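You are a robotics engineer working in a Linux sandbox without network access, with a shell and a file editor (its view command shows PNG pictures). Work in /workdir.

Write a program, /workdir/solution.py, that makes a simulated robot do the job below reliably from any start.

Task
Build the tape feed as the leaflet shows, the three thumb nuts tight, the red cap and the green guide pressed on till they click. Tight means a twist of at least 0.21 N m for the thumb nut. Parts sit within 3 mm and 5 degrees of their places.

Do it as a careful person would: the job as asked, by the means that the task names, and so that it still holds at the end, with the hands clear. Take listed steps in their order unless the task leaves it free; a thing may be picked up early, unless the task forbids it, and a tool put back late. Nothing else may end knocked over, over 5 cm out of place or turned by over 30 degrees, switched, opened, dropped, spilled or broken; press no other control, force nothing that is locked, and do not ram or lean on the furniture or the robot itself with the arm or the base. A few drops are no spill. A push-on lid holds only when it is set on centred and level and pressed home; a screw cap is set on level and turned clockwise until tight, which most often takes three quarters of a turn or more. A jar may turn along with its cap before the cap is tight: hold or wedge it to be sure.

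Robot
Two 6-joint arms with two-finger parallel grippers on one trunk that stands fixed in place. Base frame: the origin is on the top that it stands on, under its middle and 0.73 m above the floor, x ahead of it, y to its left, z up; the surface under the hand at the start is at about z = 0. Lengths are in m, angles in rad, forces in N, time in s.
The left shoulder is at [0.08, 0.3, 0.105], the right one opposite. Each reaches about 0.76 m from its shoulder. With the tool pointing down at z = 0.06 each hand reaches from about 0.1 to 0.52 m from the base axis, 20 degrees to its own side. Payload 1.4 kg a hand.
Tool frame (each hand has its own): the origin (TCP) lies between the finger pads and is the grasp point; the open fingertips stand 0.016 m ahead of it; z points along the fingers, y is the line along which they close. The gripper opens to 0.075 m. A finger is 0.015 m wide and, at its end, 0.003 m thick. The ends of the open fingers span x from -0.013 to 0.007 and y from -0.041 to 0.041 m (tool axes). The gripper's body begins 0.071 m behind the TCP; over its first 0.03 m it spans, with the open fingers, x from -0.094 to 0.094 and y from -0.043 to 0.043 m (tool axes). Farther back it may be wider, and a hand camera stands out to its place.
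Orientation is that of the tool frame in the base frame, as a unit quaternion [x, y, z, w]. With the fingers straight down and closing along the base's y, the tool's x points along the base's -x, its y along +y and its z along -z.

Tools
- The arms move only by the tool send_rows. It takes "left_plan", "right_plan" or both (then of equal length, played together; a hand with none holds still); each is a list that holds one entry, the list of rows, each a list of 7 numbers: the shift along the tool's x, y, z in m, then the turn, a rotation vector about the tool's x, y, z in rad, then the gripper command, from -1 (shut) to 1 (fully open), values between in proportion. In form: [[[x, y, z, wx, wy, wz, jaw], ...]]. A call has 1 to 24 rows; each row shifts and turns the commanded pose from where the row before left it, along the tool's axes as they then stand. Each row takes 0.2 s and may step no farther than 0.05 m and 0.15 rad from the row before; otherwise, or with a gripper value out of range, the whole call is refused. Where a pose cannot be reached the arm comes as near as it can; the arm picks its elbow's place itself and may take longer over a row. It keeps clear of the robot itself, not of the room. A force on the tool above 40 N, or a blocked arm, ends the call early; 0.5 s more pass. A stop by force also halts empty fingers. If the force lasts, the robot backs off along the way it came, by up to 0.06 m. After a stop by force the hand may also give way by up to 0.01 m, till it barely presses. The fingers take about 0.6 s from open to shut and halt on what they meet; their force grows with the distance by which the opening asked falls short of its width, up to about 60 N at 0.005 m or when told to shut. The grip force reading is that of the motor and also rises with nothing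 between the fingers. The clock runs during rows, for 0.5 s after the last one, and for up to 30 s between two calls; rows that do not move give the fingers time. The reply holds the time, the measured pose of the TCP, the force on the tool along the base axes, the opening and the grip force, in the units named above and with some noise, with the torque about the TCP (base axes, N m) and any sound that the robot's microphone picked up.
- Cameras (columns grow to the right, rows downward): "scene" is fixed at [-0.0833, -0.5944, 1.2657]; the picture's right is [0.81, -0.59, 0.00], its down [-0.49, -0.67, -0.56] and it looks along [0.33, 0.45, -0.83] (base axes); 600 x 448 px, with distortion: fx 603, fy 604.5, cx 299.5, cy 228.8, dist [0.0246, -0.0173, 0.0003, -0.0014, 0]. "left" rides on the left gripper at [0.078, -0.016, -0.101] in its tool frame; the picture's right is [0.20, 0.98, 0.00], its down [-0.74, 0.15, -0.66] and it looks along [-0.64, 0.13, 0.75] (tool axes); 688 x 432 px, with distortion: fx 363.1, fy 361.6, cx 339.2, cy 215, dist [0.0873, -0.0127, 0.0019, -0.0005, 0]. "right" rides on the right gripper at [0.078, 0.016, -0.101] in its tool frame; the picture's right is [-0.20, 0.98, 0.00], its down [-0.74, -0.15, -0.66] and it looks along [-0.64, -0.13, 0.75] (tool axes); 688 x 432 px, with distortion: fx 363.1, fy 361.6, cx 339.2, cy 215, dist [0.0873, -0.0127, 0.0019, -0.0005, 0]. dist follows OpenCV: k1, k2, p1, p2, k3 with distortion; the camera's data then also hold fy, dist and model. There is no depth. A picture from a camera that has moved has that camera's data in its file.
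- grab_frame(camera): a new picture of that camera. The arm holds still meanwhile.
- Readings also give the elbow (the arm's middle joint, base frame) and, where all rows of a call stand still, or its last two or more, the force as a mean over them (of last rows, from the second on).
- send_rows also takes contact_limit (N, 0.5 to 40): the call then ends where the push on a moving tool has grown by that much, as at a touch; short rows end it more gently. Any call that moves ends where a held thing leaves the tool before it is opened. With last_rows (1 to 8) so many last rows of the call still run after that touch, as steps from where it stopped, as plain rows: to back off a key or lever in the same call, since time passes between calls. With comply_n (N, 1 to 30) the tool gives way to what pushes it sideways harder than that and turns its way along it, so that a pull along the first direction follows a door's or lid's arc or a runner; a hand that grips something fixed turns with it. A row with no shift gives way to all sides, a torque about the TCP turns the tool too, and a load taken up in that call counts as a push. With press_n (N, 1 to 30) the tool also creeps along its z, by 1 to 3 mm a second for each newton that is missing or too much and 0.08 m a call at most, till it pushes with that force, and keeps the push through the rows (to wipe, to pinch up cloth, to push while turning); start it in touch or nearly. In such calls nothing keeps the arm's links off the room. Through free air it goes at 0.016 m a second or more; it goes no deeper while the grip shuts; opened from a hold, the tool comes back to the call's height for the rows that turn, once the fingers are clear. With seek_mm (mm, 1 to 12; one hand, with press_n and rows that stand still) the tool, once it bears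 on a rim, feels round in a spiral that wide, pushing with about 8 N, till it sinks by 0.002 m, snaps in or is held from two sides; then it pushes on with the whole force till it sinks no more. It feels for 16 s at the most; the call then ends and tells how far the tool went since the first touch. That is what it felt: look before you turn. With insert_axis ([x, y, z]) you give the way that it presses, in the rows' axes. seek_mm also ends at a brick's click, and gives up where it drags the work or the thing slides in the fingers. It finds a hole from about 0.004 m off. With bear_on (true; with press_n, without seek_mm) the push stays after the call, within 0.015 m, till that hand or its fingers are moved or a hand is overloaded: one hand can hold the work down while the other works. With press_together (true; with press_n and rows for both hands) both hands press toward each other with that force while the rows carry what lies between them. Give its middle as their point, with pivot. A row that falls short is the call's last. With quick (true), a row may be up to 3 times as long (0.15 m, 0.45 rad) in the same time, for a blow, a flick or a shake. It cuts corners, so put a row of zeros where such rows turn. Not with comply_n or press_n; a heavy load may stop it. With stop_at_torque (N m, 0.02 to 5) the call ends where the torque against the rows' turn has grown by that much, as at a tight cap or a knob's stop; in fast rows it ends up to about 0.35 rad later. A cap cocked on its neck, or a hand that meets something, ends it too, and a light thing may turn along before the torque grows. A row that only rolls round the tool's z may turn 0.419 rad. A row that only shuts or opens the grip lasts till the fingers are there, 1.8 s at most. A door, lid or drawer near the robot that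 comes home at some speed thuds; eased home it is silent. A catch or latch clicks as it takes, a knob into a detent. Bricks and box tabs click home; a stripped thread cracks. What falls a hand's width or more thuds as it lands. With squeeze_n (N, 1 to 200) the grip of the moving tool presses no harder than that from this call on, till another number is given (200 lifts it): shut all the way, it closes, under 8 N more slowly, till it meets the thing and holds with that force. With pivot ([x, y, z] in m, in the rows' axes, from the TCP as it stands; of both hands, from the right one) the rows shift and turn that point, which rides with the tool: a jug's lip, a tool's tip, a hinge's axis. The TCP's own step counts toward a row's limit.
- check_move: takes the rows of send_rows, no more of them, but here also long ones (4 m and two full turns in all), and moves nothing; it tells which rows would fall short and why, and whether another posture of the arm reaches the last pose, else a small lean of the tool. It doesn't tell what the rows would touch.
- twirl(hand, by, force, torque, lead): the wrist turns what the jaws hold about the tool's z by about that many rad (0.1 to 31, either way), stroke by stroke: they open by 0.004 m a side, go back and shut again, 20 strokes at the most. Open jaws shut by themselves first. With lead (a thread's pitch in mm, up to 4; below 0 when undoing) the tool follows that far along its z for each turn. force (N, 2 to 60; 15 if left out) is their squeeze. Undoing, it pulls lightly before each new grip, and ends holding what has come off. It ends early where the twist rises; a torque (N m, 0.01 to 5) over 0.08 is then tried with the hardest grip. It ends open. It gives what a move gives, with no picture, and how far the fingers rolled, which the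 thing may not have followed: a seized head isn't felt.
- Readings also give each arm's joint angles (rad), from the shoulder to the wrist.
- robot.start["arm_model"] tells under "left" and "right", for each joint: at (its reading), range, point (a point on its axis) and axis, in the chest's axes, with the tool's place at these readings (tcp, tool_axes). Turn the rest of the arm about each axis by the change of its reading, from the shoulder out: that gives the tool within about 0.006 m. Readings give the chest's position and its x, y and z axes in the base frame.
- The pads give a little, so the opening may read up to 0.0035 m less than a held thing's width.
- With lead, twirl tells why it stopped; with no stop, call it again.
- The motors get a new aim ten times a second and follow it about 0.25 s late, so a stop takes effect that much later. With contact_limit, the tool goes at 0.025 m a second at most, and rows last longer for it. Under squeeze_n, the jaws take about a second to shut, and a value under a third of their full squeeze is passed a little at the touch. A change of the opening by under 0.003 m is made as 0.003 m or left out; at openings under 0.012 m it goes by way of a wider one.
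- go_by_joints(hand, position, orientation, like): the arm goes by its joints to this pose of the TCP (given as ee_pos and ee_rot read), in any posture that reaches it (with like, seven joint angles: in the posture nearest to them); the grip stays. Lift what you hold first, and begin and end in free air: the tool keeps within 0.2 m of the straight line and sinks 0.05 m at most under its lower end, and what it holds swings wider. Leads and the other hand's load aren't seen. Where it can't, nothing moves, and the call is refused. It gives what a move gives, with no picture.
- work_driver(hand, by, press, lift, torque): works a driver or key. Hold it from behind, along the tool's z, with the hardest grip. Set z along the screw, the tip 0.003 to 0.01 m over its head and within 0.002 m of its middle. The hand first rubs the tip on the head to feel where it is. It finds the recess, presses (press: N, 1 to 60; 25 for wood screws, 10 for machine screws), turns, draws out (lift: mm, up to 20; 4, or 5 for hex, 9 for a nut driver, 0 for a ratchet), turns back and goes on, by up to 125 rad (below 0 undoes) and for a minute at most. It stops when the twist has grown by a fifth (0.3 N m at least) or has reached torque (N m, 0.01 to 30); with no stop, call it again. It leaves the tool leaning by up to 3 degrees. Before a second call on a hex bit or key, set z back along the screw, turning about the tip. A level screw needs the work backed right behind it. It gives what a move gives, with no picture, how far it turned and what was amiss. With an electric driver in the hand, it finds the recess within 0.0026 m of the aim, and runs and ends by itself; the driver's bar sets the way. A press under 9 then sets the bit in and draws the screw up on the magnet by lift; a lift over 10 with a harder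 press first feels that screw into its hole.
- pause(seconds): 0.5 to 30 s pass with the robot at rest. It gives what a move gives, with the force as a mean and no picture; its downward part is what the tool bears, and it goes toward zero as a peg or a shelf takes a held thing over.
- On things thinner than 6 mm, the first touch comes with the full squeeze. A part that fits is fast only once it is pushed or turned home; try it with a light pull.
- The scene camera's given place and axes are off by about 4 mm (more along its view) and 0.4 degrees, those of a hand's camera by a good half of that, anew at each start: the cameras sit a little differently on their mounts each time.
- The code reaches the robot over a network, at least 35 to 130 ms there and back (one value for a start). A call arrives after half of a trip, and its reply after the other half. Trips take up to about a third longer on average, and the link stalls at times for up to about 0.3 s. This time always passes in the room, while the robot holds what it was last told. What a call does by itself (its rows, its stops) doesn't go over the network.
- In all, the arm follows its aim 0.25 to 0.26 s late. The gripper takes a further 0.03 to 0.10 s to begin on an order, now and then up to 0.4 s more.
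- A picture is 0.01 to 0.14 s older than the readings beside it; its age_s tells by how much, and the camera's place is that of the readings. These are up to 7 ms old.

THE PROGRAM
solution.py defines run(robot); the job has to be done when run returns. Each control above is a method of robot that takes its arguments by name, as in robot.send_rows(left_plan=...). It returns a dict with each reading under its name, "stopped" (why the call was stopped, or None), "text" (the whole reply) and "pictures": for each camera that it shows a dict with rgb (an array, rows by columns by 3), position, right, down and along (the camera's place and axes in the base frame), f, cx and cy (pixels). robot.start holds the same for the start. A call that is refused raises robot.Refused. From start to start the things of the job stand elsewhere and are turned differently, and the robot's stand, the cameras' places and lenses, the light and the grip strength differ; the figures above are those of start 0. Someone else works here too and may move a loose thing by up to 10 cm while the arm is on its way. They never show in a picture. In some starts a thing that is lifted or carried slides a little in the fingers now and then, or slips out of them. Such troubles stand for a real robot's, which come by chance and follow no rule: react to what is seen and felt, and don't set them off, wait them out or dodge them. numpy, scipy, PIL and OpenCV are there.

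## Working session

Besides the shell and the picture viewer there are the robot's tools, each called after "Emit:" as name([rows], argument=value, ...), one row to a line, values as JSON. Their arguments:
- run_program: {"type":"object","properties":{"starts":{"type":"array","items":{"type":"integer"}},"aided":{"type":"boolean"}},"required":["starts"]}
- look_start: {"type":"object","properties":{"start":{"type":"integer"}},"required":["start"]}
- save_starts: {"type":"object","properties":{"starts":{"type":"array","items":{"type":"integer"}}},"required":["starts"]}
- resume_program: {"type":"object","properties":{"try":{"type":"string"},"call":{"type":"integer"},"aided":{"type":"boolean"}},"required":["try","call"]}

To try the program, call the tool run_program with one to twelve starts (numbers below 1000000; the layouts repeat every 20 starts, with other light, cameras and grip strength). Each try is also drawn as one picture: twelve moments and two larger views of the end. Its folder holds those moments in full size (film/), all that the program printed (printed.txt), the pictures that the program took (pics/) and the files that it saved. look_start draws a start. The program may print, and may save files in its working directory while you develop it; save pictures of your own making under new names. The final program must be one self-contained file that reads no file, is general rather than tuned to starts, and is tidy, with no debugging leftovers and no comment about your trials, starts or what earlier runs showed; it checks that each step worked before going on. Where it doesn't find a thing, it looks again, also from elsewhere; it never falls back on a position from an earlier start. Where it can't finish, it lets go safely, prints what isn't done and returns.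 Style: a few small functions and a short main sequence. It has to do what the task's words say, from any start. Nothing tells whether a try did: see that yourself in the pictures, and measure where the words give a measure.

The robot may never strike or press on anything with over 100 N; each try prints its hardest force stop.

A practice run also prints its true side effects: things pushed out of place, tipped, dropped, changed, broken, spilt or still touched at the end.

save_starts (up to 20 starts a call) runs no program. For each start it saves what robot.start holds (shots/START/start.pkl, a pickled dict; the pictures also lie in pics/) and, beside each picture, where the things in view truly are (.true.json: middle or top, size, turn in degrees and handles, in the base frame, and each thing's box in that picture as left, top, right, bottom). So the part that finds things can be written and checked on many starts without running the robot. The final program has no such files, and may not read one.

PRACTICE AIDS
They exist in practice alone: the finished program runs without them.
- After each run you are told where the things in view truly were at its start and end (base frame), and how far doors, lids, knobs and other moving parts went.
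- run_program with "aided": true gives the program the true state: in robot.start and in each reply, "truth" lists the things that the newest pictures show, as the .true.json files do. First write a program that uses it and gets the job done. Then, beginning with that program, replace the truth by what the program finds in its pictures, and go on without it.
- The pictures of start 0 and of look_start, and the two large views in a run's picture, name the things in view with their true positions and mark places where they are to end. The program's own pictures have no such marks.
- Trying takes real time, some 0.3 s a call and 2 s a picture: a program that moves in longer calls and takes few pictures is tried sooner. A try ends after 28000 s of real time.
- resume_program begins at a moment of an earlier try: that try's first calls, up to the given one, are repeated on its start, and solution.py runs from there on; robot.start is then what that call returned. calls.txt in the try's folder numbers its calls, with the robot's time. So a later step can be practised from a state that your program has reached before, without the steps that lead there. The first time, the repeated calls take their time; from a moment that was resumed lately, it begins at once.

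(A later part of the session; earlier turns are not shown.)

View /workdir/tmp/a.png

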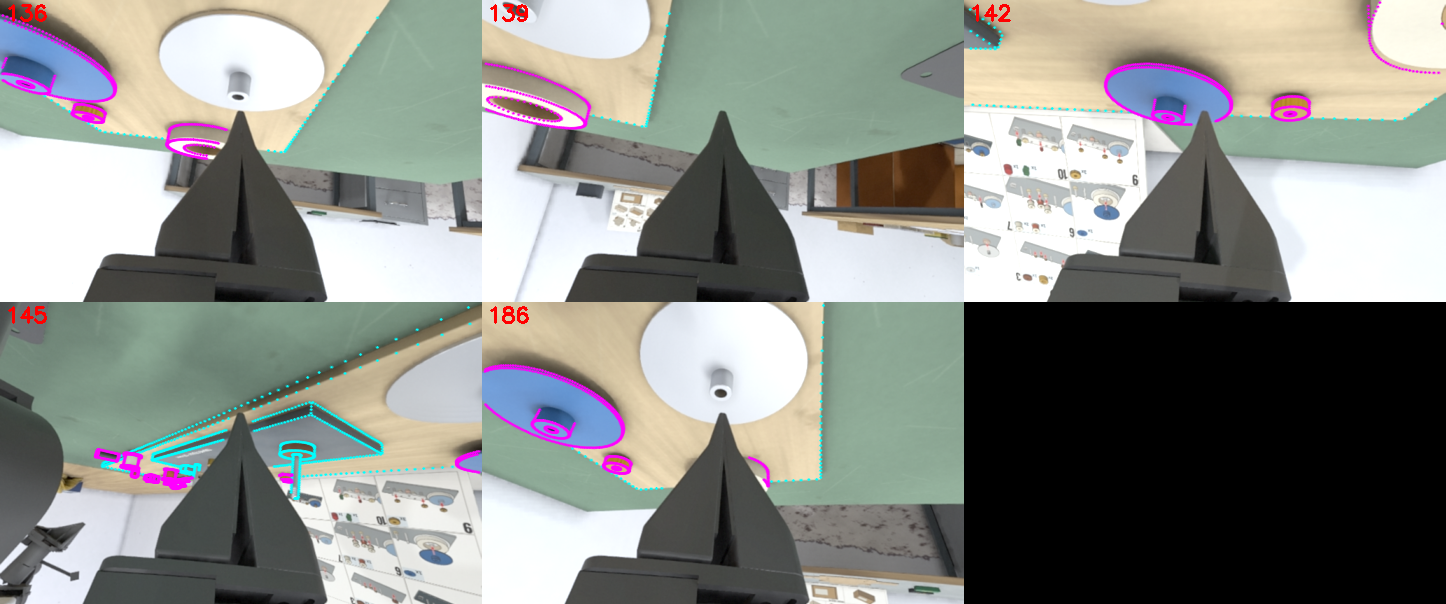

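```bash
cd /workdir; wc -l dev/src/*.py; ls runs | tail -30
```

```text
   13 dev/src/00_head.py
  164 dev/src/10_geom.py
  114 dev/src/20_shapes.py
  126 dev/src/30_vision.py
  265 dev/src/40_arm.py
   44 dev/src/50_find.py
  139 dev/src/55_parts.py
   99 dev/src/60_bench.py
  138 dev/src/70_plan.py
  347 dev/src/80_skills.py
   83 dev/src/90_main.py
 1532 total
022_start43
022_start45
022_start74
022_start78
023_start43
023_start45
024_start62
024_start64
024_start66
024_start67
024_start68
024_start69
024_start70
024_start71
025_start60
025_start61
025_start72
025_start73
025_start75
025_start76
025_start77
025_start79
026_start60
026_start61
026_start72
026_start73
026_start75
026_start76
026_start77
026_start79
```

```bash
cd /workdir/dev/src; cat 00_head.py 10_geom.py 20_shapes.py
```

```text
"""Builds the tape feed with two arms, guided by the hand cameras."""
import itertools
from contextlib import suppress
from copy import deepcopy
from dataclasses import dataclass, replace

import cv2
import numpy as np
from numpy.linalg import norm
from scipy.optimize import least_squares
from scipy.spatial import ConvexHull
from scipy.spatial.transform import Rotation

# ---------------------------------------------------------------- poses and solids

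MM = 0.001
DEG = np.pi / 180
EYE = np.eye(4)


def pose(place=(0, 0, 0), turn=(0, 0, 0)):
    """4 x 4 pose from a place and a rotation vector or matrix."""
    out = np.eye(4)
    turn = np.asarray(turn, float)
    out[:3, :3] = turn if turn.ndim == 2 else cv2.Rodrigues(turn)[0]
    out[:3, 3] = place
    return out


def inv(a):
    return pose(-a[:3, 3] @ a[:3, :3], a[:3, :3].T)


def step(twist):
    return pose(twist[:3], twist[3:])


def twist(a, b):
    """Shift and turn, in the axes of a, that lead from a to b."""
    d = inv(a) @ b
    return np.r_[d[:3, 3], Rotation.from_matrix(d[:3, :3]).as_rotvec()]


def unit(vectors):
    return vectors / (norm(vectors, axis=-1, keepdims=True) + 1e-12)


def carry(a, points):
    return points @ a[:3, :3].T + a[:3, 3]


def raised(a, height):
    return pose((0, 0, height)) @ a


def pointing(place, yaw, tilt):
    """Tool pose with the fingers down, swung by tilt towards the heading yaw."""
    return pose(place, (0, 0, yaw)) @ pose(turn=(0, np.pi - tilt, 0))


def lean(a):
    """Angle between the z axis of a pose and the vertical."""
    return np.arccos(np.clip(a[2, 2], -1, 1))


class Solid:
    """Convex body given by its corners in mm, with sample points along its edges."""

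    def __init__(self, corners, holes=(), rounded=False, bore=0):
        self.corners, self.bore, self.hue = np.array(corners, float) * MM, bore * MM, (np.nan, np.nan)
        hull = ConvexHull(self.corners)
        self.planes = np.unique(hull.equations.round(7), axis=0)
        self.middle = (self.corners.min(0) + self.corners.max(0)) / 2
        self.radius = norm(self.corners - self.middle, axis=1).max()
        rows = []
        for i, others in enumerate(hull.neighbors):
            for k, j in enumerate(others):
                one, two = hull.equations[[i, j], :3]
                if i < j and one @ two < 0.9999:
                    a, b = self.corners[np.delete(hull.simplices[i], k)]
                    n = int(np.ceil(norm(b - a) / max(2 * MM, self.radius / 50)))
                    crease = one @ two < 0.5 and not rounded
                    rows += [np.r_[a + (b - a) * (m + 0.5) / n, (b - a) / n, one, two, crease] for m in range(n)]
        for x, y, z, radius, side in holes:
            rim = np.array(circle(radius, z, (x, y))) * MM
            rows += [np.r_[(a + b) / 2, b - a, 0, 0, side, 0, 0, side, 1]
                     for a, b in zip(rim, np.roll(rim, 1, 0))]
        self.edges = np.array(rows)

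    def outline(self, eye):
        """Rows (point, piece of edge) of the contours and creases that face the eye."""
        ray = eye - self.edges[:, :3]
        one = (ray * self.edges[:, 6:9]).sum(1) > 0
        two = (ray * self.edges[:, 9:12]).sum(1) > 0
        return self.edges[(one != two) | (one & (self.edges[:, 12] > 0)), :6]

    def distance(self, points):
        return (points @ self.planes[:, :3].T + self.planes[:, 3]).max(1)

    def skin(self, spacing):
        """Points all over the surface."""
        low, high = self.corners.min(0), self.corners.max(0)
        grid = np.array(list(itertools.product(*(np.arange(a, b + spacing, spacing) for a, b in zip(low, high)))))
        sides = grid @ self.planes[:, :3].T + self.planes[:, 3]
        grid = (grid - sides.max(1)[:, None] * self.planes[sides.argmax(1), :3])[np.abs(sides.max(1)) < spacing / 2]
        points = np.vstack([self.corners, self.edges[:, :3], grid[self.distance(grid) < 1e-6]])
        return points[np.unique(np.rint(points / spacing * 1.5), axis=0, return_index=True)[1]]

    def hides(self, points, eye, margin):
        """Which points lie behind the solid, grown by margin, as seen from the eye."""
        a = points @ self.planes[:, :3].T + self.planes[:, 3] - margin
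        b = self.planes[:, :3] @ eye + self.planes[:, 3] - margin
        cut = a / np.where(a == b, 1e-12, a - b)
        enters = np.where(a > 0, np.where(b > 0, np.inf, cut), 0).max(1)
        return enters < np.where((a <= 0) & (b > 0), cut, 1).min(1)


def circle(radius, z, at=(0, 0), sides=40):
    angles = np.arange(sides) * 2 * np.pi / sides
    radius /= np.cos(np.pi / sides)
    return [(at[0] + radius * np.cos(a), at[1] + radius * np.sin(a), z) for a in angles]


def disc(radius, foot, top, bore=0, chamfer=0, at=(0, 0), faces=(1, -1)):
    rims = circle(radius, foot, at) + circle(radius - chamfer, top, at)
    if chamfer:
        rims += circle(radius, top - chamfer, at)
    return Solid(rims, [(*at, top if s > 0 else foot, bore, s) for s in faces if bore], bore=bore)


def box(xs, ys, zs, holes=()):
    return Solid(list(itertools.product(xs, ys, zs)), holes)


def joined(*solids):
    """Solids of one colour, without the edges along which they meet."""
    for solid, other in itertools.permutations(solids, 2):
        solid.edges = solid.edges[other.distance(solid.edges[:, :3]) > 0.1 * MM]
    return list(solids)


def placed(solids, where=EYE):
    return [(solid, where) for solid in solids]


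class Terrain:
    """Height map, in cells of 1 mm, of some bodies and of another terrain under them."""
    HALF = np.array([500, 750])

    def __init__(self, bodies, under=None):
        self.maps = {0: under.maps[0].copy() if under else np.zeros(2 * self.HALF, np.float32)}
        for solid, where in bodies:
            corners = self.cells(carry(where, solid.corners))
            window = tuple(slice(a, b + 1) for a, b in zip(corners.min(0), corners.max(0)))
            points = (np.moveaxis(np.mgrid[window], 0, -1) - self.HALF) * MM
            planes = solid.planes @ inv(where)
            up = planes[:, 2] > -1e-6
            levels = -(points @ planes[:, :2].T + planes[:, 3]) / np.where(up, np.maximum(planes[:, 2], 1e-6), planes[:, 2])
            top, foot = levels[..., up].min(2), levels[..., ~up].max(2)
            solid_there = (top > foot) & (norm(carry(inv(where), np.dstack([points, top]))[..., :2], axis=2) >= solid.bore)
            self.maps[0][window] = np.maximum(self.maps[0][window], top * solid_there)

    def cells(self, points):
        return np.clip(np.rint(points[..., :2] / MM).astype(int) + self.HALF, 0, 2 * self.HALF - 1)

    def height(self, points, margin=0):
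        """The greatest height within margin mm of each point."""
        if margin not in self.maps:
            self.maps[margin] = cv2.dilate(self.maps[0], cv2.getStructuringElement(cv2.MORPH_ELLIPSE, (2 * margin + 1,) * 2))
        cells = self.cells(points)
        return self.maps[margin][cells[..., 0], cells[..., 1]]

    def headroom(self, points, margin=0):
        """How far the points may sink before they touch."""
        return (points[:, 2] - self.height(points, margin)).min()



# ---------------------------------------------------------------- the work and the hand, in mm

# Colours as log(red / green), log(blue / green) and log brightness against the wood.
PAINTS = {"wood": (0.13, -0.25, 0), "table": (-0.23, -0.15, -0.42), "plate": (-0.07, 0.07, -0.47),
          "light": (0, 0, 0.3), "black": (0, 0.03, -1.0), "blue": (-0.45, 0.47, -0.5), "brass": (0.23, -0.95, -0.4),
          "brown": (0.47, -0.35, -0.75), "rust": (0.8, -0.36, -0.8), "red": (0.98, -0.02, -0.5), "green": (-0.46, -0.34, -0.4)}
SHADED = {"wood": (0.19, -0.33, -0.7), "table": (-0.26, -0.18, -0.9), "light": (0, -0.06, -0.2)}

# All poses are given in the frame of the base plate, which lies on the table under the plate's middle.
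DECK = 21
BOARD = box((-84.5, 190), (-470, 470), (0, 9.2))
PLATE = box((-64.8, 64.8), (-171.5, 171.5), (9.2, DECK))
BOARD.hue, PLATE.hue = PAINTS["wood"][:2], PAINTS["plate"][:2]
SOCKET = box((-10.3, 10.3), (-162.3, -141.7), (DECK, 32.6))
PINS = {"spindle": (0, 108, 80.3), "far pillar": (0, 22, 77), "near pillar": (0, -118, 77),
        "far pin": (11, -13, 69.9), "middle pin": (-11, -48, 75.8), "near pin": (11, -83, 69.9)}
FIXTURE = [BOARD, PLATE, SOCKET, *(disc(3.97, DECK, z, chamfer=1.3, at=(x, y)) for x, y, z in PINS.values())]
STAND = [box((50, 186), (-410, -220), (9.2, 15)), *(box((52, 118), (y - 4, y + 4), (15, 25)) for y in (-260, -370)),
         *(disc(3.5, 15, 33, at=(160, y)) for y in (-255, -315))]
LEAFLET = Solid([(x, y, z) for x, z in ((199, 0), (348, 272), (400, 0)) for y in (-211, 211)])
# In the robot's own frame: the camera's pole and the feet of the arms.
FEET = [disc(55, 0, 500), *(solid for y in (-300, 300) for solid in
                            (box((20, 92), (y - 105, y + 105), (0, 8)), disc(40, 0, 350, at=(60, y))))]

# Cross sections of a finger in the tool's frame: z, back and front x, inner and outer y.
SECTIONS = [(16, -1.9, 6.1, 0, 2.5), (14, -7.1, 6.1, 0, 3.2), (-11.3, -29.4, 6.1, 0.8, 7.6),
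            (-53.2, -67.7, 6.1, 3.9, 25.1), (-58, -100, 8, 3, 29), (-75, -100, 8, 3, 29)]
FINGERS = {side: joined(*(Solid([(x, side * y, z) for z, *rest in pair for x in rest[:2] for y in rest[2:]], rounded=True)
                          for pair in zip(SECTIONS, SECTIONS[1:]))) for side in (1, -1)}
PALM = [box((-94, 10), (-50, 50), (-101, -71)), disc(34, -210, -101, at=(-44, 0)),
        Solid([(x, y, z) for x, z in ((-10, -101), (-10, -150), (87, -92), (101, -108), (75, -140)) for y in (-35, 35)])]
WRIST = box((-140, -44), (-32, 32), (-200, -132))       # the motor there does not roll with the hand
PAD = pose((0, 0, 0.01))


def fingers(width, tool=EYE, sections=5):
    return [(solid, tool @ pose((0, side * width / 2, 0))) for side in (1, -1) for solid in FINGERS[side][:sections]]


def spins(count, tilt=0.0, span=2 * np.pi):
    return [pose(turn=(0, 0, yaw)) @ pose(turn=(tilt, 0, 0)) for yaw in np.arange(count) * span / count]


@dataclass(eq=False)
class Kind:
    """A sort of part. Its solids stand on z = 0; a part's pose is that of its middle."""
    name: str
    solids: list
    paints: tuple       # its colours, the main one first
    rests: list         # the attitudes in which it can lie on level ground
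    alike: list         # turns that leave it the same
    width: float        # between the fingers, in mm
    pinch: tuple        # x and z of the point between the pads, which close along x, in mm
    count: int = 1
    squeeze: float = 55     # N

    def __post_init__(self):
        self.height = max(solid.corners[:, 2].max() for solid in self.solids)
        self.foot = pose((0, 0, -self.height / 2))
        for solid in self.solids[:2] if len(self.paints) > 1 else self.solids:
            solid.hue = PAINTS[self.paints[0]][:2]
        self.skin = carry(self.foot, np.vstack([solid.skin(max(3 * MM, solid.radius / 12)) for solid in self.solids]))
        self.radius = norm(self.skin, axis=1).max()
        self.alike = np.array(self.alike)
        pinch = np.array([self.pinch[0], 0, self.pinch[1]]) * MM
        self.grasps = {(side, n): self.foot @ pointing(pinch, side * np.pi / 2, n * 7.5 * DEG) @ inv(PAD)
                       for side in ((1, -1) if pinch[0] or len(self.alike) == 1 else (1,)) for n in range(-20, 21)}


UPRIGHT, UPENDED, LYING = [EYE], spins(1, np.pi), spins(12, np.pi / 2)
ROUND = spins(24)
ROD = dict(rests=UPRIGHT + LYING[:6], alike=ROUND + spins(24, np.pi))
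ROLLER_SOLIDS = [disc(14.95, 24, 26, 4.45, faces=[1]), disc(14.95, 0, 2, 4.45, faces=[-1]), disc(12.45, 2, 24)]
ROLLER_SOLIDS[2].edges = joined(*map(deepcopy, ROLLER_SOLIDS))[2].edges

SPACER = Kind("spacer", [disc(8.88, 0, 10, 4.45)], ("brass",), **ROD, width=18, pinch=(0, 8), count=3)
RING = Kind("brake ring", [disc(19, 0, 10, 4.45)], ("brown",), **ROD, width=38, pinch=(0, 8), squeeze=30)
PLATTER = Kind("platter", joined(disc(7.8, 3, 19, 4.45, faces=[1]), disc(58, 0, 3)), ("light",), UPRIGHT, ROUND, 16, (0, 12))
REEL = Kind("reel", [disc(50, 0, 19, 28)], ("light",), UPRIGHT, ROD["alike"], 24, (38, 13), squeeze=30)
COVER = Kind("cover", joined(disc(12.9, 15, 29, 4.2, faces=[1]), disc(52, 12.5, 15), disc(24, 0, 12.5)), ("blue",),
             UPRIGHT, ROUND, 26, (0, 23.5))
ROLLER = Kind("guide roller", ROLLER_SOLIDS, ("light", "rust"), **ROD, width=30, pinch=(0, 23), count=2)
RUBBER = replace(ROLLER, name="rubber roller", count=1)
SLEEVE = Kind("sleeve", [disc(7.9, 0, 38, 4.45)], ("black",), **ROD, width=16, pinch=(0, 30), count=2)
BRIDGE = Kind("bridge", [box((-22, 22), (-84, 84), (0, 8), [(x, y + 48, 8, 4.5, 1) for x, y, _ in list(PINS.values())[1:]])],
              ("light",), spins(24), UPRIGHT, 44, (0, 7.5))
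NUT = Kind("thumb nut", joined(disc(14.45, 5, 14, 4.2, faces=[1]), disc(9, 0, 5, 4.2, faces=[-1])), ("brass",),
           UPRIGHT + UPENDED, ROUND, 29, (0, 11), count=3)
CAP = Kind("red cap", [disc(7.8, 0, 16, 4, chamfer=3, faces=[-1])], ("red", "rust"),
           UPRIGHT + UPENDED + LYING + spins(12, 0.75 * np.pi), ROUND, 16, (0, 9))
GUIDE = Kind("green guide", joined(box((-13, 13), (-9, 9), (10, 20)), box((-5, 5), (-5, 5), (0, 10)),
                                   *(box(xs, (-8.5, 8.5), (20, 36)) for xs in ((2.2, 7.8), (-7.8, -2.2)))), ("green",),
             spins(18, np.pi / 2), spins(2), 26, (0, 17))
KINDS = [PLATTER, BRIDGE, REEL, ROLLER, COVER, RING, NUT, SPACER, CAP, GUIDE, SLEEVE]
FAST = (NUT, CAP, GUIDE)        # these are screwed or pressed on


@dataclass(eq=False)
class Part:
    kind: Kind
    pose: np.ndarray
    score: float = 0
    mounted: bool = False       # on its pin or in its socket, but not yet home

    @property
    def bodies(self):
        return placed(self.kind.solids, self.pose @ self.kind.foot)

    @property
    def place(self):
        return self.pose[:3, 3]
```

```bash
cd /workdir/dev/src; cat 30_vision.py 40_arm.py
```

```text
# ---------------------------------------------------------------- pictures


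class View:
    """A picture, the pose of its camera, and the solids of the hand that took it."""

    def __init__(self, picture, gain=1):
        axes = np.array([picture[k] for k in ("right", "down", "along")]).T
        self.camera = pose(picture["position"], Rotation.from_matrix(axes).as_matrix())
        self.focal = np.array([picture["f"], picture.get("fy", picture["f"])])
        self.centre = np.array([picture["cx"], picture["cy"]])
        self.dist = np.array(picture.get("dist", np.zeros(5)), float)
        self.rgb = cv2.GaussianBlur(np.float32(picture["rgb"] * gain), (0, 0), 0.6)
        self.size = np.array(self.rgb.shape[1::-1]) * (1, 0.8)       # below that the palm hides all
        self.hand = []

    def project(self, points):
        x, y, z = np.moveaxis(carry(inv(self.camera), points), -1, 0)
        x, y = x / np.maximum(z, 1e-3), y / np.maximum(z, 1e-3)
        k1, k2, p1, p2, k3 = self.dist
        r = np.minimum(x * x + y * y, 3)
        bulge = 1 + r * (k1 + r * (k2 + r * k3))
        bent = [x * bulge + 2 * p1 * x * y + p2 * (r + 2 * x * x),
                y * bulge + 2 * p2 * x * y + p1 * (r + 2 * y * y)]
        return np.stack(bent, -1) * self.focal + self.centre

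    def cast(self, pixels, height):
        """The points at that height which the pixels show."""
        flat = (np.reshape(pixels, (-1, 1, 2)) - self.centre) / self.focal
        flat = cv2.undistortPoints(flat, np.eye(3), self.dist)[:, 0]
        rays = np.c_[flat, np.ones(len(flat))] @ self.camera[:3, :3].T
        return self.camera[:3, 3] + rays * (height - self.camera[2, 3]) / np.minimum(rays[:, 2:], -1e-3)

    def sample(self, pixels):
        return cv2.remap(self.rgb, np.float32(pixels), None, cv2.INTER_LINEAR, borderMode=cv2.BORDER_REPLICATE)

    def grid(self, stride):
        """Evenly spread pixels that the hand does not cover."""
        pixels = np.mgrid[4:self.size[0]:stride, 4:self.size[1]:stride].reshape(2, -1).T
        return pixels[self.sees(self.cast(pixels, 0))]

    def sees(self, points, bodies=()):
        """Which points are in the picture and hidden neither by the hand nor by the bodies."""
        eye = self.camera[:3, 3]
        pixels = self.project(points)
        seen = ((pixels > 3) & (pixels < self.size - 4)).all(1) & ((points - eye) @ self.camera[:3, 2] > 0.02)
        rays = (points - eye) / norm(points - eye, axis=1)[:, None]
        for margin, group in ((0.7 * MM, self.hand), (-0.2 * MM, bodies)):
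            for solid, where in group:
                near = seen & (norm(np.cross(carry(where, solid.middle) - eye, rays), axis=1) < solid.radius + MM)
                if near.any():
                    back = inv(where)
                    seen[near] = ~solid.hides(carry(back, points[near]), carry(back, eye), margin)
        return seen

    def outline(self, bodies, blockers=()):
        """Points on the visible edges of the bodies, the piece of edge that each stands for, and its hue."""
        rows = []
        for solid, where in bodies:
            edges = solid.outline(carry(inv(where), self.camera[:3, 3]))
            rows.append(np.c_[carry(where, edges[:, :3]), edges[:, 3:] @ where[:3, :3].T,
                              np.tile(solid.hue, (len(edges), 1))])
        rows = np.vstack(rows)
        rows = rows[self.sees(rows[:, :3], [*bodies, *blockers])]
        return rows[:, :3], rows[:, 3:6], rows[:, 6:]

    def edges(self, points, pieces, hues, reach):
        """For each point: the edge's normal, its length, and the offset and contrast of the picture's edge."""
        pixels = self.project(points)
        along = self.project(points + pieces / 2) - self.project(points - pieces / 2)
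        length = norm(along, axis=1) + 1e-9
        along /= length[:, None]
        normal = along[:, ::-1] * (1, -1)
        offsets = np.arange(-reach - 1.5, reach + 1.6, 0.5)
        line = pixels[:, None] + offsets[:, None] * normal[:, None]
        colour = sum(self.sample(line + s * along[:, None]) for s in (-1, 0, 1)) / 765
        logs = np.log(colour + 0.012)
        leeway = np.maximum(0.2, 0.06 + 0.5 * norm(hues, axis=1))[:, None]
        strange = norm(logs[..., ::2] - logs[..., 1:2] - hues[:, None], axis=2) / leeway
        belongs = np.nan_to_num(np.exp(-np.minimum(strange[:, 6:], strange[:, :-6]) ** 4), nan=1)
        colour = 2 * colour - colour.mean(2, keepdims=True)
        slope = norm(colour[:, 4:] - colour[:, :-4], axis=2)
        before, at, after, offsets = slope[:, :-2], slope[:, 1:-1], slope[:, 2:], offsets[3:-3]
        peaks = belongs * at * (at > before) * (at >= after) * np.exp(-0.5 * (offsets / reach) ** 2)
        best = np.arange(len(points)), peaks.argmax(1)
        shift = (before - after)[best] / np.minimum((before + after - 2 * at)[best], -1e-9) / 4
        contrast = peaks[best] / (colour.mean((1, 2)) + 0.1)
        bleed = 0.35 * np.tanh((logs[:, 6:] - logs[:, :-6]).mean(2)[best] / 2)       # light spills into the dark side
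        return normal, np.minimum(length, 4), offsets[best[1]] + np.clip(shift, -0.3, 0.3) + bleed, contrast


@dataclass
class Match:
    shift: np.ndarray       # twist in the frame of the fit
    spread: np.ndarray      # its covariance
    support: float          # share of the visible outline that lies on an edge
    length: float           # length of the visible outline in pixels


def fit(bodies, frame, spread, view, blockers=(), reach=6, shift=np.zeros(6)):
    """Shifts the bodies, by a twist in frame with that prior covariance, onto the edges in the view."""
    prior = np.linalg.inv(spread)
    for reach in (*np.geomspace(reach, 2, 3 + (reach > 10)).round(), 2):
        moved = frame @ step(shift)
        points, pieces, hues = view.outline([(solid, moved @ inv(frame) @ where) for solid, where in bodies], blockers)
        if not len(points):
            return Match(np.zeros(6), spread, 0, 0)
        normal, length, offset, contrast = view.edges(points, pieces, hues, reach)
        local, pixels = carry(inv(moved), points), view.project(points)
        slopes = np.array([((view.project(carry(moved @ step(d), local)) - pixels) * normal).sum(1) / 1e-5
                           for d in np.eye(6) * 1e-5]).T
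        trust = length * np.clip(contrast / 0.3 - 0.15, 0, 1) / 6
        trust *= min(1, 60 / (trust.sum() + 1e-9))
        change = np.zeros(6)
        for scale in np.geomspace(reach, 0.3 * reach, 5):
            weight = trust / (1 + ((offset - slopes @ change) / scale) ** 2) ** 2
            normal = slopes.T @ (slopes * weight[:, None]) + prior
            change = np.linalg.solve(normal, slopes.T @ (weight * offset) - prior @ shift)
        shift = twist(frame, moved @ step(change))
    hits = (np.abs(offset - slopes @ change) < 1) * np.clip(contrast / 0.12 - 0.4, 0, 1)
    return Match(shift, np.linalg.inv(normal), hits @ length / length.sum(), length.sum())


def spread_of(mm, degrees):
    return np.diag(np.r_[np.broadcast_to(mm, 3) * MM, np.broadcast_to(degrees, 3) * DEG] ** 2)


# ---------------------------------------------------------------- the arms

OPEN = 0.075
LAG = np.array([3.5, 8, 7, 4.5, 4.5, 4]) * 1e-3     # by which friction keeps a moving joint behind its aim
# What the readings miss (joint zeros, sag, play, the stand, the tool, and a local rest): means and standard deviations.
EXPECTED = np.r_[[0] * 6, 0, -7, -6, -21, -33, 0, [0] * 10, -13, [0] * 13] * 1e-3
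UNKNOWN = np.r_[25, 15, 15, 50, 30, 45, [7] * 6, [1.5] * 6, 10, 10, 4, 8, 8, 20,
                [0.7] * 3, [3] * 3, [0.5] * 3, [2] * 3] * 1e-3
FLIP = np.diag([-1.0, 1, -1])


class Setback(Exception):
    """A step did not work; it is planned anew from what is seen."""


class Chain:
    """Kinematics of an arm: a swing, three joints in one plane, the wrist's yaw and its roll."""

    def __init__(self, model, chest):
        at, self.limits, points, axes = (np.delete(model[k], 2, 0) for k in ("at", "range", "point", "axis"))
        wrist = points[5] + axes[5] * ((points[4] - points[5]) @ axes[5])
        flat = [complex(p[2], norm((p - points[0])[:2])) for p in (*points[1:4], wrist)]
        self.foot = points[0] * (1, 1, 0) + chest
        self.shoulder = flat[0]
        self.links = np.diff(flat) * np.exp(-1j * np.cumsum(at[1:4]))
        self.limits += (0.025, -0.025)
        self.limits[2, 0] = 0.3 - np.angle(self.links[1] / self.links[0])
        self.wrist = np.array(model["tool_axes"]) @ (wrist - model["tcp"])

    def forward(self, q):
        flat = self.shoulder + self.links @ np.exp(1j * np.cumsum(q[1:4]))
        swing = pose(self.foot, (0, 0, -q[0])) @ pose((flat.imag, 0, flat.real), (0, q[1:4].sum() - np.pi, 0))
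        hand = pose(turn=(q[4] - np.pi / 2, 0, 0)) @ pose(turn=(0, 0, q[5])) @ pose(-FLIP @ self.wrist, FLIP)
        return swing @ hand

    def joints(self, tool):
        """Joint angles for one pose or many; out of reach, those of the stretched arm."""
        x, y, z = (tool[..., :3, :3] @ self.wrist + tool[..., :3, 3] - self.foot).T
        swing = -np.arctan2(y, x)
        rows = (tool[..., :3, :3] @ FLIP).T
        level = (rows[:, 0] + 1j * rows[:, 1]) * np.exp(1j * swing)
        pitch = np.arctan2(level[2].real, rows[2, 2]) + np.pi
        upper, fore, last = self.links
        span = z + 1j * np.hypot(x, y) - self.shoulder - last * np.exp(1j * pitch)
        bend = (abs(span) ** 2 - abs(upper) ** 2 - abs(fore) ** 2) / (2 * abs(upper * fore))
        elbow = np.arccos(np.clip(bend, -1, 1)) - np.angle(fore / upper)
        lift = np.angle(span / (upper + fore * np.exp(1j * elbow)))
        return np.array([swing, lift, elbow, pitch - lift - elbow, np.arccos(np.clip(level[2].imag, -1, 1)),
                         np.arctan2(level[0].imag, level[1].imag)]).T

    def levers(self, q):
        """The torque of the hand's weight about each joint, as a share of the largest."""
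        heights = [carry(self.forward(q + d), np.array([-0.02, 0, -0.13]))[2] for d in np.eye(7, 6) * 1e-4]
        return (heights[:6] - heights[6]) / 1e-4 / 0.3


def find_mount(view, told, width):
    """The camera's pose on the hand, from where its view shows the fingers."""
    def fitted(shift):
        view.camera = told @ pose(np.array(shift) * MM)
        match = fit(fingers(width, sections=3), view.camera, spread_of(5, 0.3), view, reach=12)
        return match.support, view.camera @ inv(step(match.shift))

    return max(map(fitted, itertools.product((-4, 0, 4), (-4, 0, 4), (-6, 0, 6))), key=lambda pair: pair[0])[1]


class Arm:
    """An arm with its camera. A Kalman filter learns from every picture where the tool truly is."""

    def __init__(self, robot, side):
        self.robot, self.side = robot, side
        self.chain = Chain(robot.start["arm_model"][side], robot.start["chest position"])
        self.error, self.doubt = EXPECTED, np.diag(UNKNOWN ** 2)
        self.base, self.jaw, self.bias, self.rows, self.heard = EYE, OPEN, np.zeros(6), [], ""
        self.kind = self.hold = None        # of the held part, and its pose in the tool's frame
        self.mishaps = []                   # postures in which a step went wrong
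        self.note(robot.start)
        self.command = self.seen_at = self.q
        view = View(robot.start["pictures"][side])
        self.mount = view.camera = find_mount(view, inv(self.chain.forward(self.q)) @ view.camera, self.width)
        grey = np.array([carry(where, solid.middle) for solid, where in fingers(self.width, sections=3)[2::3]])
        grey = view.project(grey)[:, None] + np.mgrid[-15:16:3, -15:16:3].reshape(2, -1).T
        self.gain = 45 / np.median(view.sample(grey), axis=(0, 1))

    def note(self, reply):
        turn = Rotation.from_quat(reply[f"{self.side}_ee_rot"]).as_matrix()
        self.q = self.chain.joints(pose(reply[f"{self.side}_ee_pos"], turn))
        self.width, self.twist = reply[f"{self.side}_width"], reply[f"{self.side}_torque"][2]
        self.reply, self.heard = reply, reply.get("heard") or self.heard
        return reply

    @property
    def clicked(self):
        return "snap" in self.heard or "click" in self.heard

    def posture(self):
        """The joint readings, and to which side the motors take up their play."""
        return self.q, np.clip((self.command - self.q) / 0.005, -1, 1)

    def actual(self, q, play, error):
        q = q + error[:6] + error[6:12] * self.chain.levers(q) + error[12:18] * play
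        return self.base @ step(error[18:24]) @ self.chain.forward(q) @ step(error[24:30] + error[30:])

    @property
    def tool(self):
        return self.actual(*self.posture(), self.error)

    def held(self, tool):
        return [Part(self.kind, tool @ self.hold)] if self.kind else []

    @property
    def limits(self):
        """The lowest and the highest joint readings; the stops lie at true angles."""
        low, high = self.chain.limits.T
        return np.maximum(low, low - self.error[:6]), np.minimum(high, high - self.error[:6])

    def slack(self, q):
        low, high = self.limits
        return np.minimum(q - low, high - q).min(-1)

    def rough_joints(self, tools):
        error = self.error
        tools = inv(self.base @ step(error[18:24])) @ tools @ inv(step(error[24:30] + error[30:]))
        return self.chain.joints(tools) - error[:6]

    def joints(self, tool):
        """The joint readings at which the tool truly has that pose, or comes near it."""
        q = self.rough_joints(tool)
        return np.clip(q - self.error[6:12] * self.chain.levers(q), *self.limits)

    def snap(self):
        view = View(self.robot.grab_frame(camera=self.side)["pictures"][self.side], self.gain)
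        view.arm, view.posture, view.width = self, self.posture(), self.width
        return self.aim(view)

    def aim(self, view):
        view.tool = self.actual(*view.posture, self.error)
        view.camera, view.hand = view.tool @ self.mount, fingers(view.width, view.tool)
        return view

    def learn(self, view, measure):
        """Corrects the tool's pose in the view; measure turns its covariance into a Match of the world."""
        fade = np.ones(len(UNKNOWN))
        fade[30:] = np.exp(-norm(view.posture[0] - self.seen_at) / 0.4)
        self.error, self.seen_at = self.error * fade, view.posture[0]
        self.doubt = self.doubt * np.outer(fade, fade) + np.diag((1 - fade ** 2) * UNKNOWN ** 2)
        tool = self.aim(view).tool
        slopes = np.array([twist(tool, self.actual(*view.posture, self.error + d))
                           for d in np.eye(len(UNKNOWN)) * 1e-5]).T / 1e-5
        spread = slopes @ self.doubt @ slopes.T
        match = measure(spread)
        gain = self.doubt @ slopes.T @ np.linalg.inv(spread)
        self.error = self.error + gain @ twist(step(match.shift), EYE)
        self.doubt = self.doubt - gain @ (spread - match.spread) @ gain.T
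        self.aim(view)
        return match

    def align(self, view, landmarks, blockers=()):
        """Learns from the landmarks in a view. If they fit badly, it doubts what it knew and searches more widely."""
        def measure(spread, starts=np.zeros((1, 6))):
            reach = np.clip(1000 * np.sqrt(spread.diagonal() @ (16, 16, 16, 0.3, 0.3, 0.3)), 5, 20)
            return max((fit(landmarks, view.tool, spread, view, blockers, reach, np.linalg.cholesky(spread) @ start)
                        for start in starts), key=lambda match: match.support)

        known = self.error, self.doubt
        match = self.learn(view, measure)
        if match.support < 0.5 and match.length > 300:
            learnt = (self.error, self.doubt) if match.support > 0.4 else known
            self.error, self.doubt = known[0], known[1] + np.diag((0.3 * UNKNOWN) ** 2)
            wider = self.learn(view, lambda spread: measure(spread, np.r_[np.eye(7, 6), -np.eye(6)]))
            if wider.support > max(match.support + 0.1, 0.5):
                return wider
            self.error, self.doubt = learnt
            self.aim(view)
        return match

    def lead(self, aims, pace=1.0):
        """Lines up the rows that take the command through the joint aims."""
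        for aim in aims:
            for n in itertools.count(1):
                way = [self.chain.forward(q) for q in np.linspace(self.command, aim, n + 1)]
                steps = np.array([twist(a, b) for a, b in zip(way, way[1:])])
                if (norm(steps.reshape(-1, 2, 3), axis=2) < np.array([0.04, 0.14]) * pace).all():
                    break
            self.rows += [[*row, 2 * self.jaw / OPEN - 1] for row in steps.round(9).tolist()]
            self.command = aim

    def send(self, **options):
        rows, self.rows = self.rows, []
        for i in range(0, len(rows), 24):
            reply = self.note(self.robot.send_rows(**{f"{self.side}_plan": [rows[i:i + 24]]}, **options))
            if reply["stopped"] or any("out of reach" in key for key in reply):
                self.reset()
                if reply["stopped"] and "torque" not in reply["stopped"]:
                    raise Setback(reply["stopped"])
                break
        return reply

    def play(self, aims, pace=1.0, **options):
        self.lead([*aims, aims[-1], aims[-1]], pace)
        return self.send(**options)

    def reset(self):
        """Makes the command known again: it drifts while the arm waits, and some calls move it."""
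        tool = self.chain.forward(self.q)
        with suppress(self.robot.Refused):
            self.note(self.robot.go_by_joints(hand=self.side, position=tool[:3, 3].tolist(),
                                              orientation=Rotation.from_matrix(tool[:3, :3]).as_quat().tolist(),
                                              like=self.reply[f"{self.side}_joint angles"]))
            self.command, self.bias = self.chain.joints(tool), np.zeros(6)

    def follow(self, tools, pace=1.0, **options):
        """Moves the tool through poses that lie close together, leading each joint by its lag."""
        aims = np.array([self.joints(tool) for tool in tools]) + self.bias
        moves = np.diff(aims, axis=0)
        ahead = np.clip(5 * moves / (np.abs(moves).max(1, keepdims=True) + 1e-9), -1, 1)
        led = aims[1:] + ahead * (LAG - self.error[12:18])
        self.lead([*led, led[-1], led[-1], aims[-1]], pace)
        return self.send(**options)

    def slide(self, start, goal, pace=0.5):
        way = twist(start, goal)
        n = int(max(norm(way[:3]) / 0.012, norm(way[3:]) / 0.1)) + 1
        self.follow([start @ step(way * i / n) for i in range(n + 1)], pace)

    def rise(self, height):
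        self.slide(self.tool, raised(self.tool, height))

    def settle(self, goal, within, tries):
        """Shakes the joints free of their friction until the tool rests at the goal."""
        aim = self.joints(goal)
        for _ in range(tries):
            if norm((goal - self.tool)[:3, 3] * (1, 1, 0.35)) < within:
                break
            self.play([aim + self.bias + 2 * LAG * s for s in (1, -0.85, 0.7, -0.55, 0.4, -0.2, 0)])
            self.bias = self.bias + 0.5 * np.clip(aim - self.q, -1.5 * LAG, 1.5 * LAG)

    def set_jaw(self, width):
        """Lines up the rows in which the fingers open or shut."""
        self.jaw = min(width, OPEN)
        self.lead([self.command] * 2)

    def release(self, width):
        """Lines up the rows in which the hand stops pushing and then opens."""
        self.kind = None
        self.lead([self.q] * 2)
        self.set_jaw(width)

    def press(self, force):
        self.lead([self.command] * 10)
        self.send(press_n=force, insert_axis=(-self.tool[2, :3]).tolist())
        self.reset()

    def overview(self, swing):
        """Joint angles at which the camera looks down from high up, the arm swung outward by some degrees."""
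        s = 1 if self.side == "left" else -1
        return np.array([-s * swing * DEG, 0.12, 1.62, 1.3, np.pi / 2 - 0.5 * s, 1.42 * s])

    def sweep(self):
        """Stops at postures from which the camera sees this arm's half of the table, then parks."""
        for swing in np.arange(92 if self.side == "left" else 50, -35, -21):
            self.play([self.overview(swing)])
            yield
        self.play([self.overview(70)])
```

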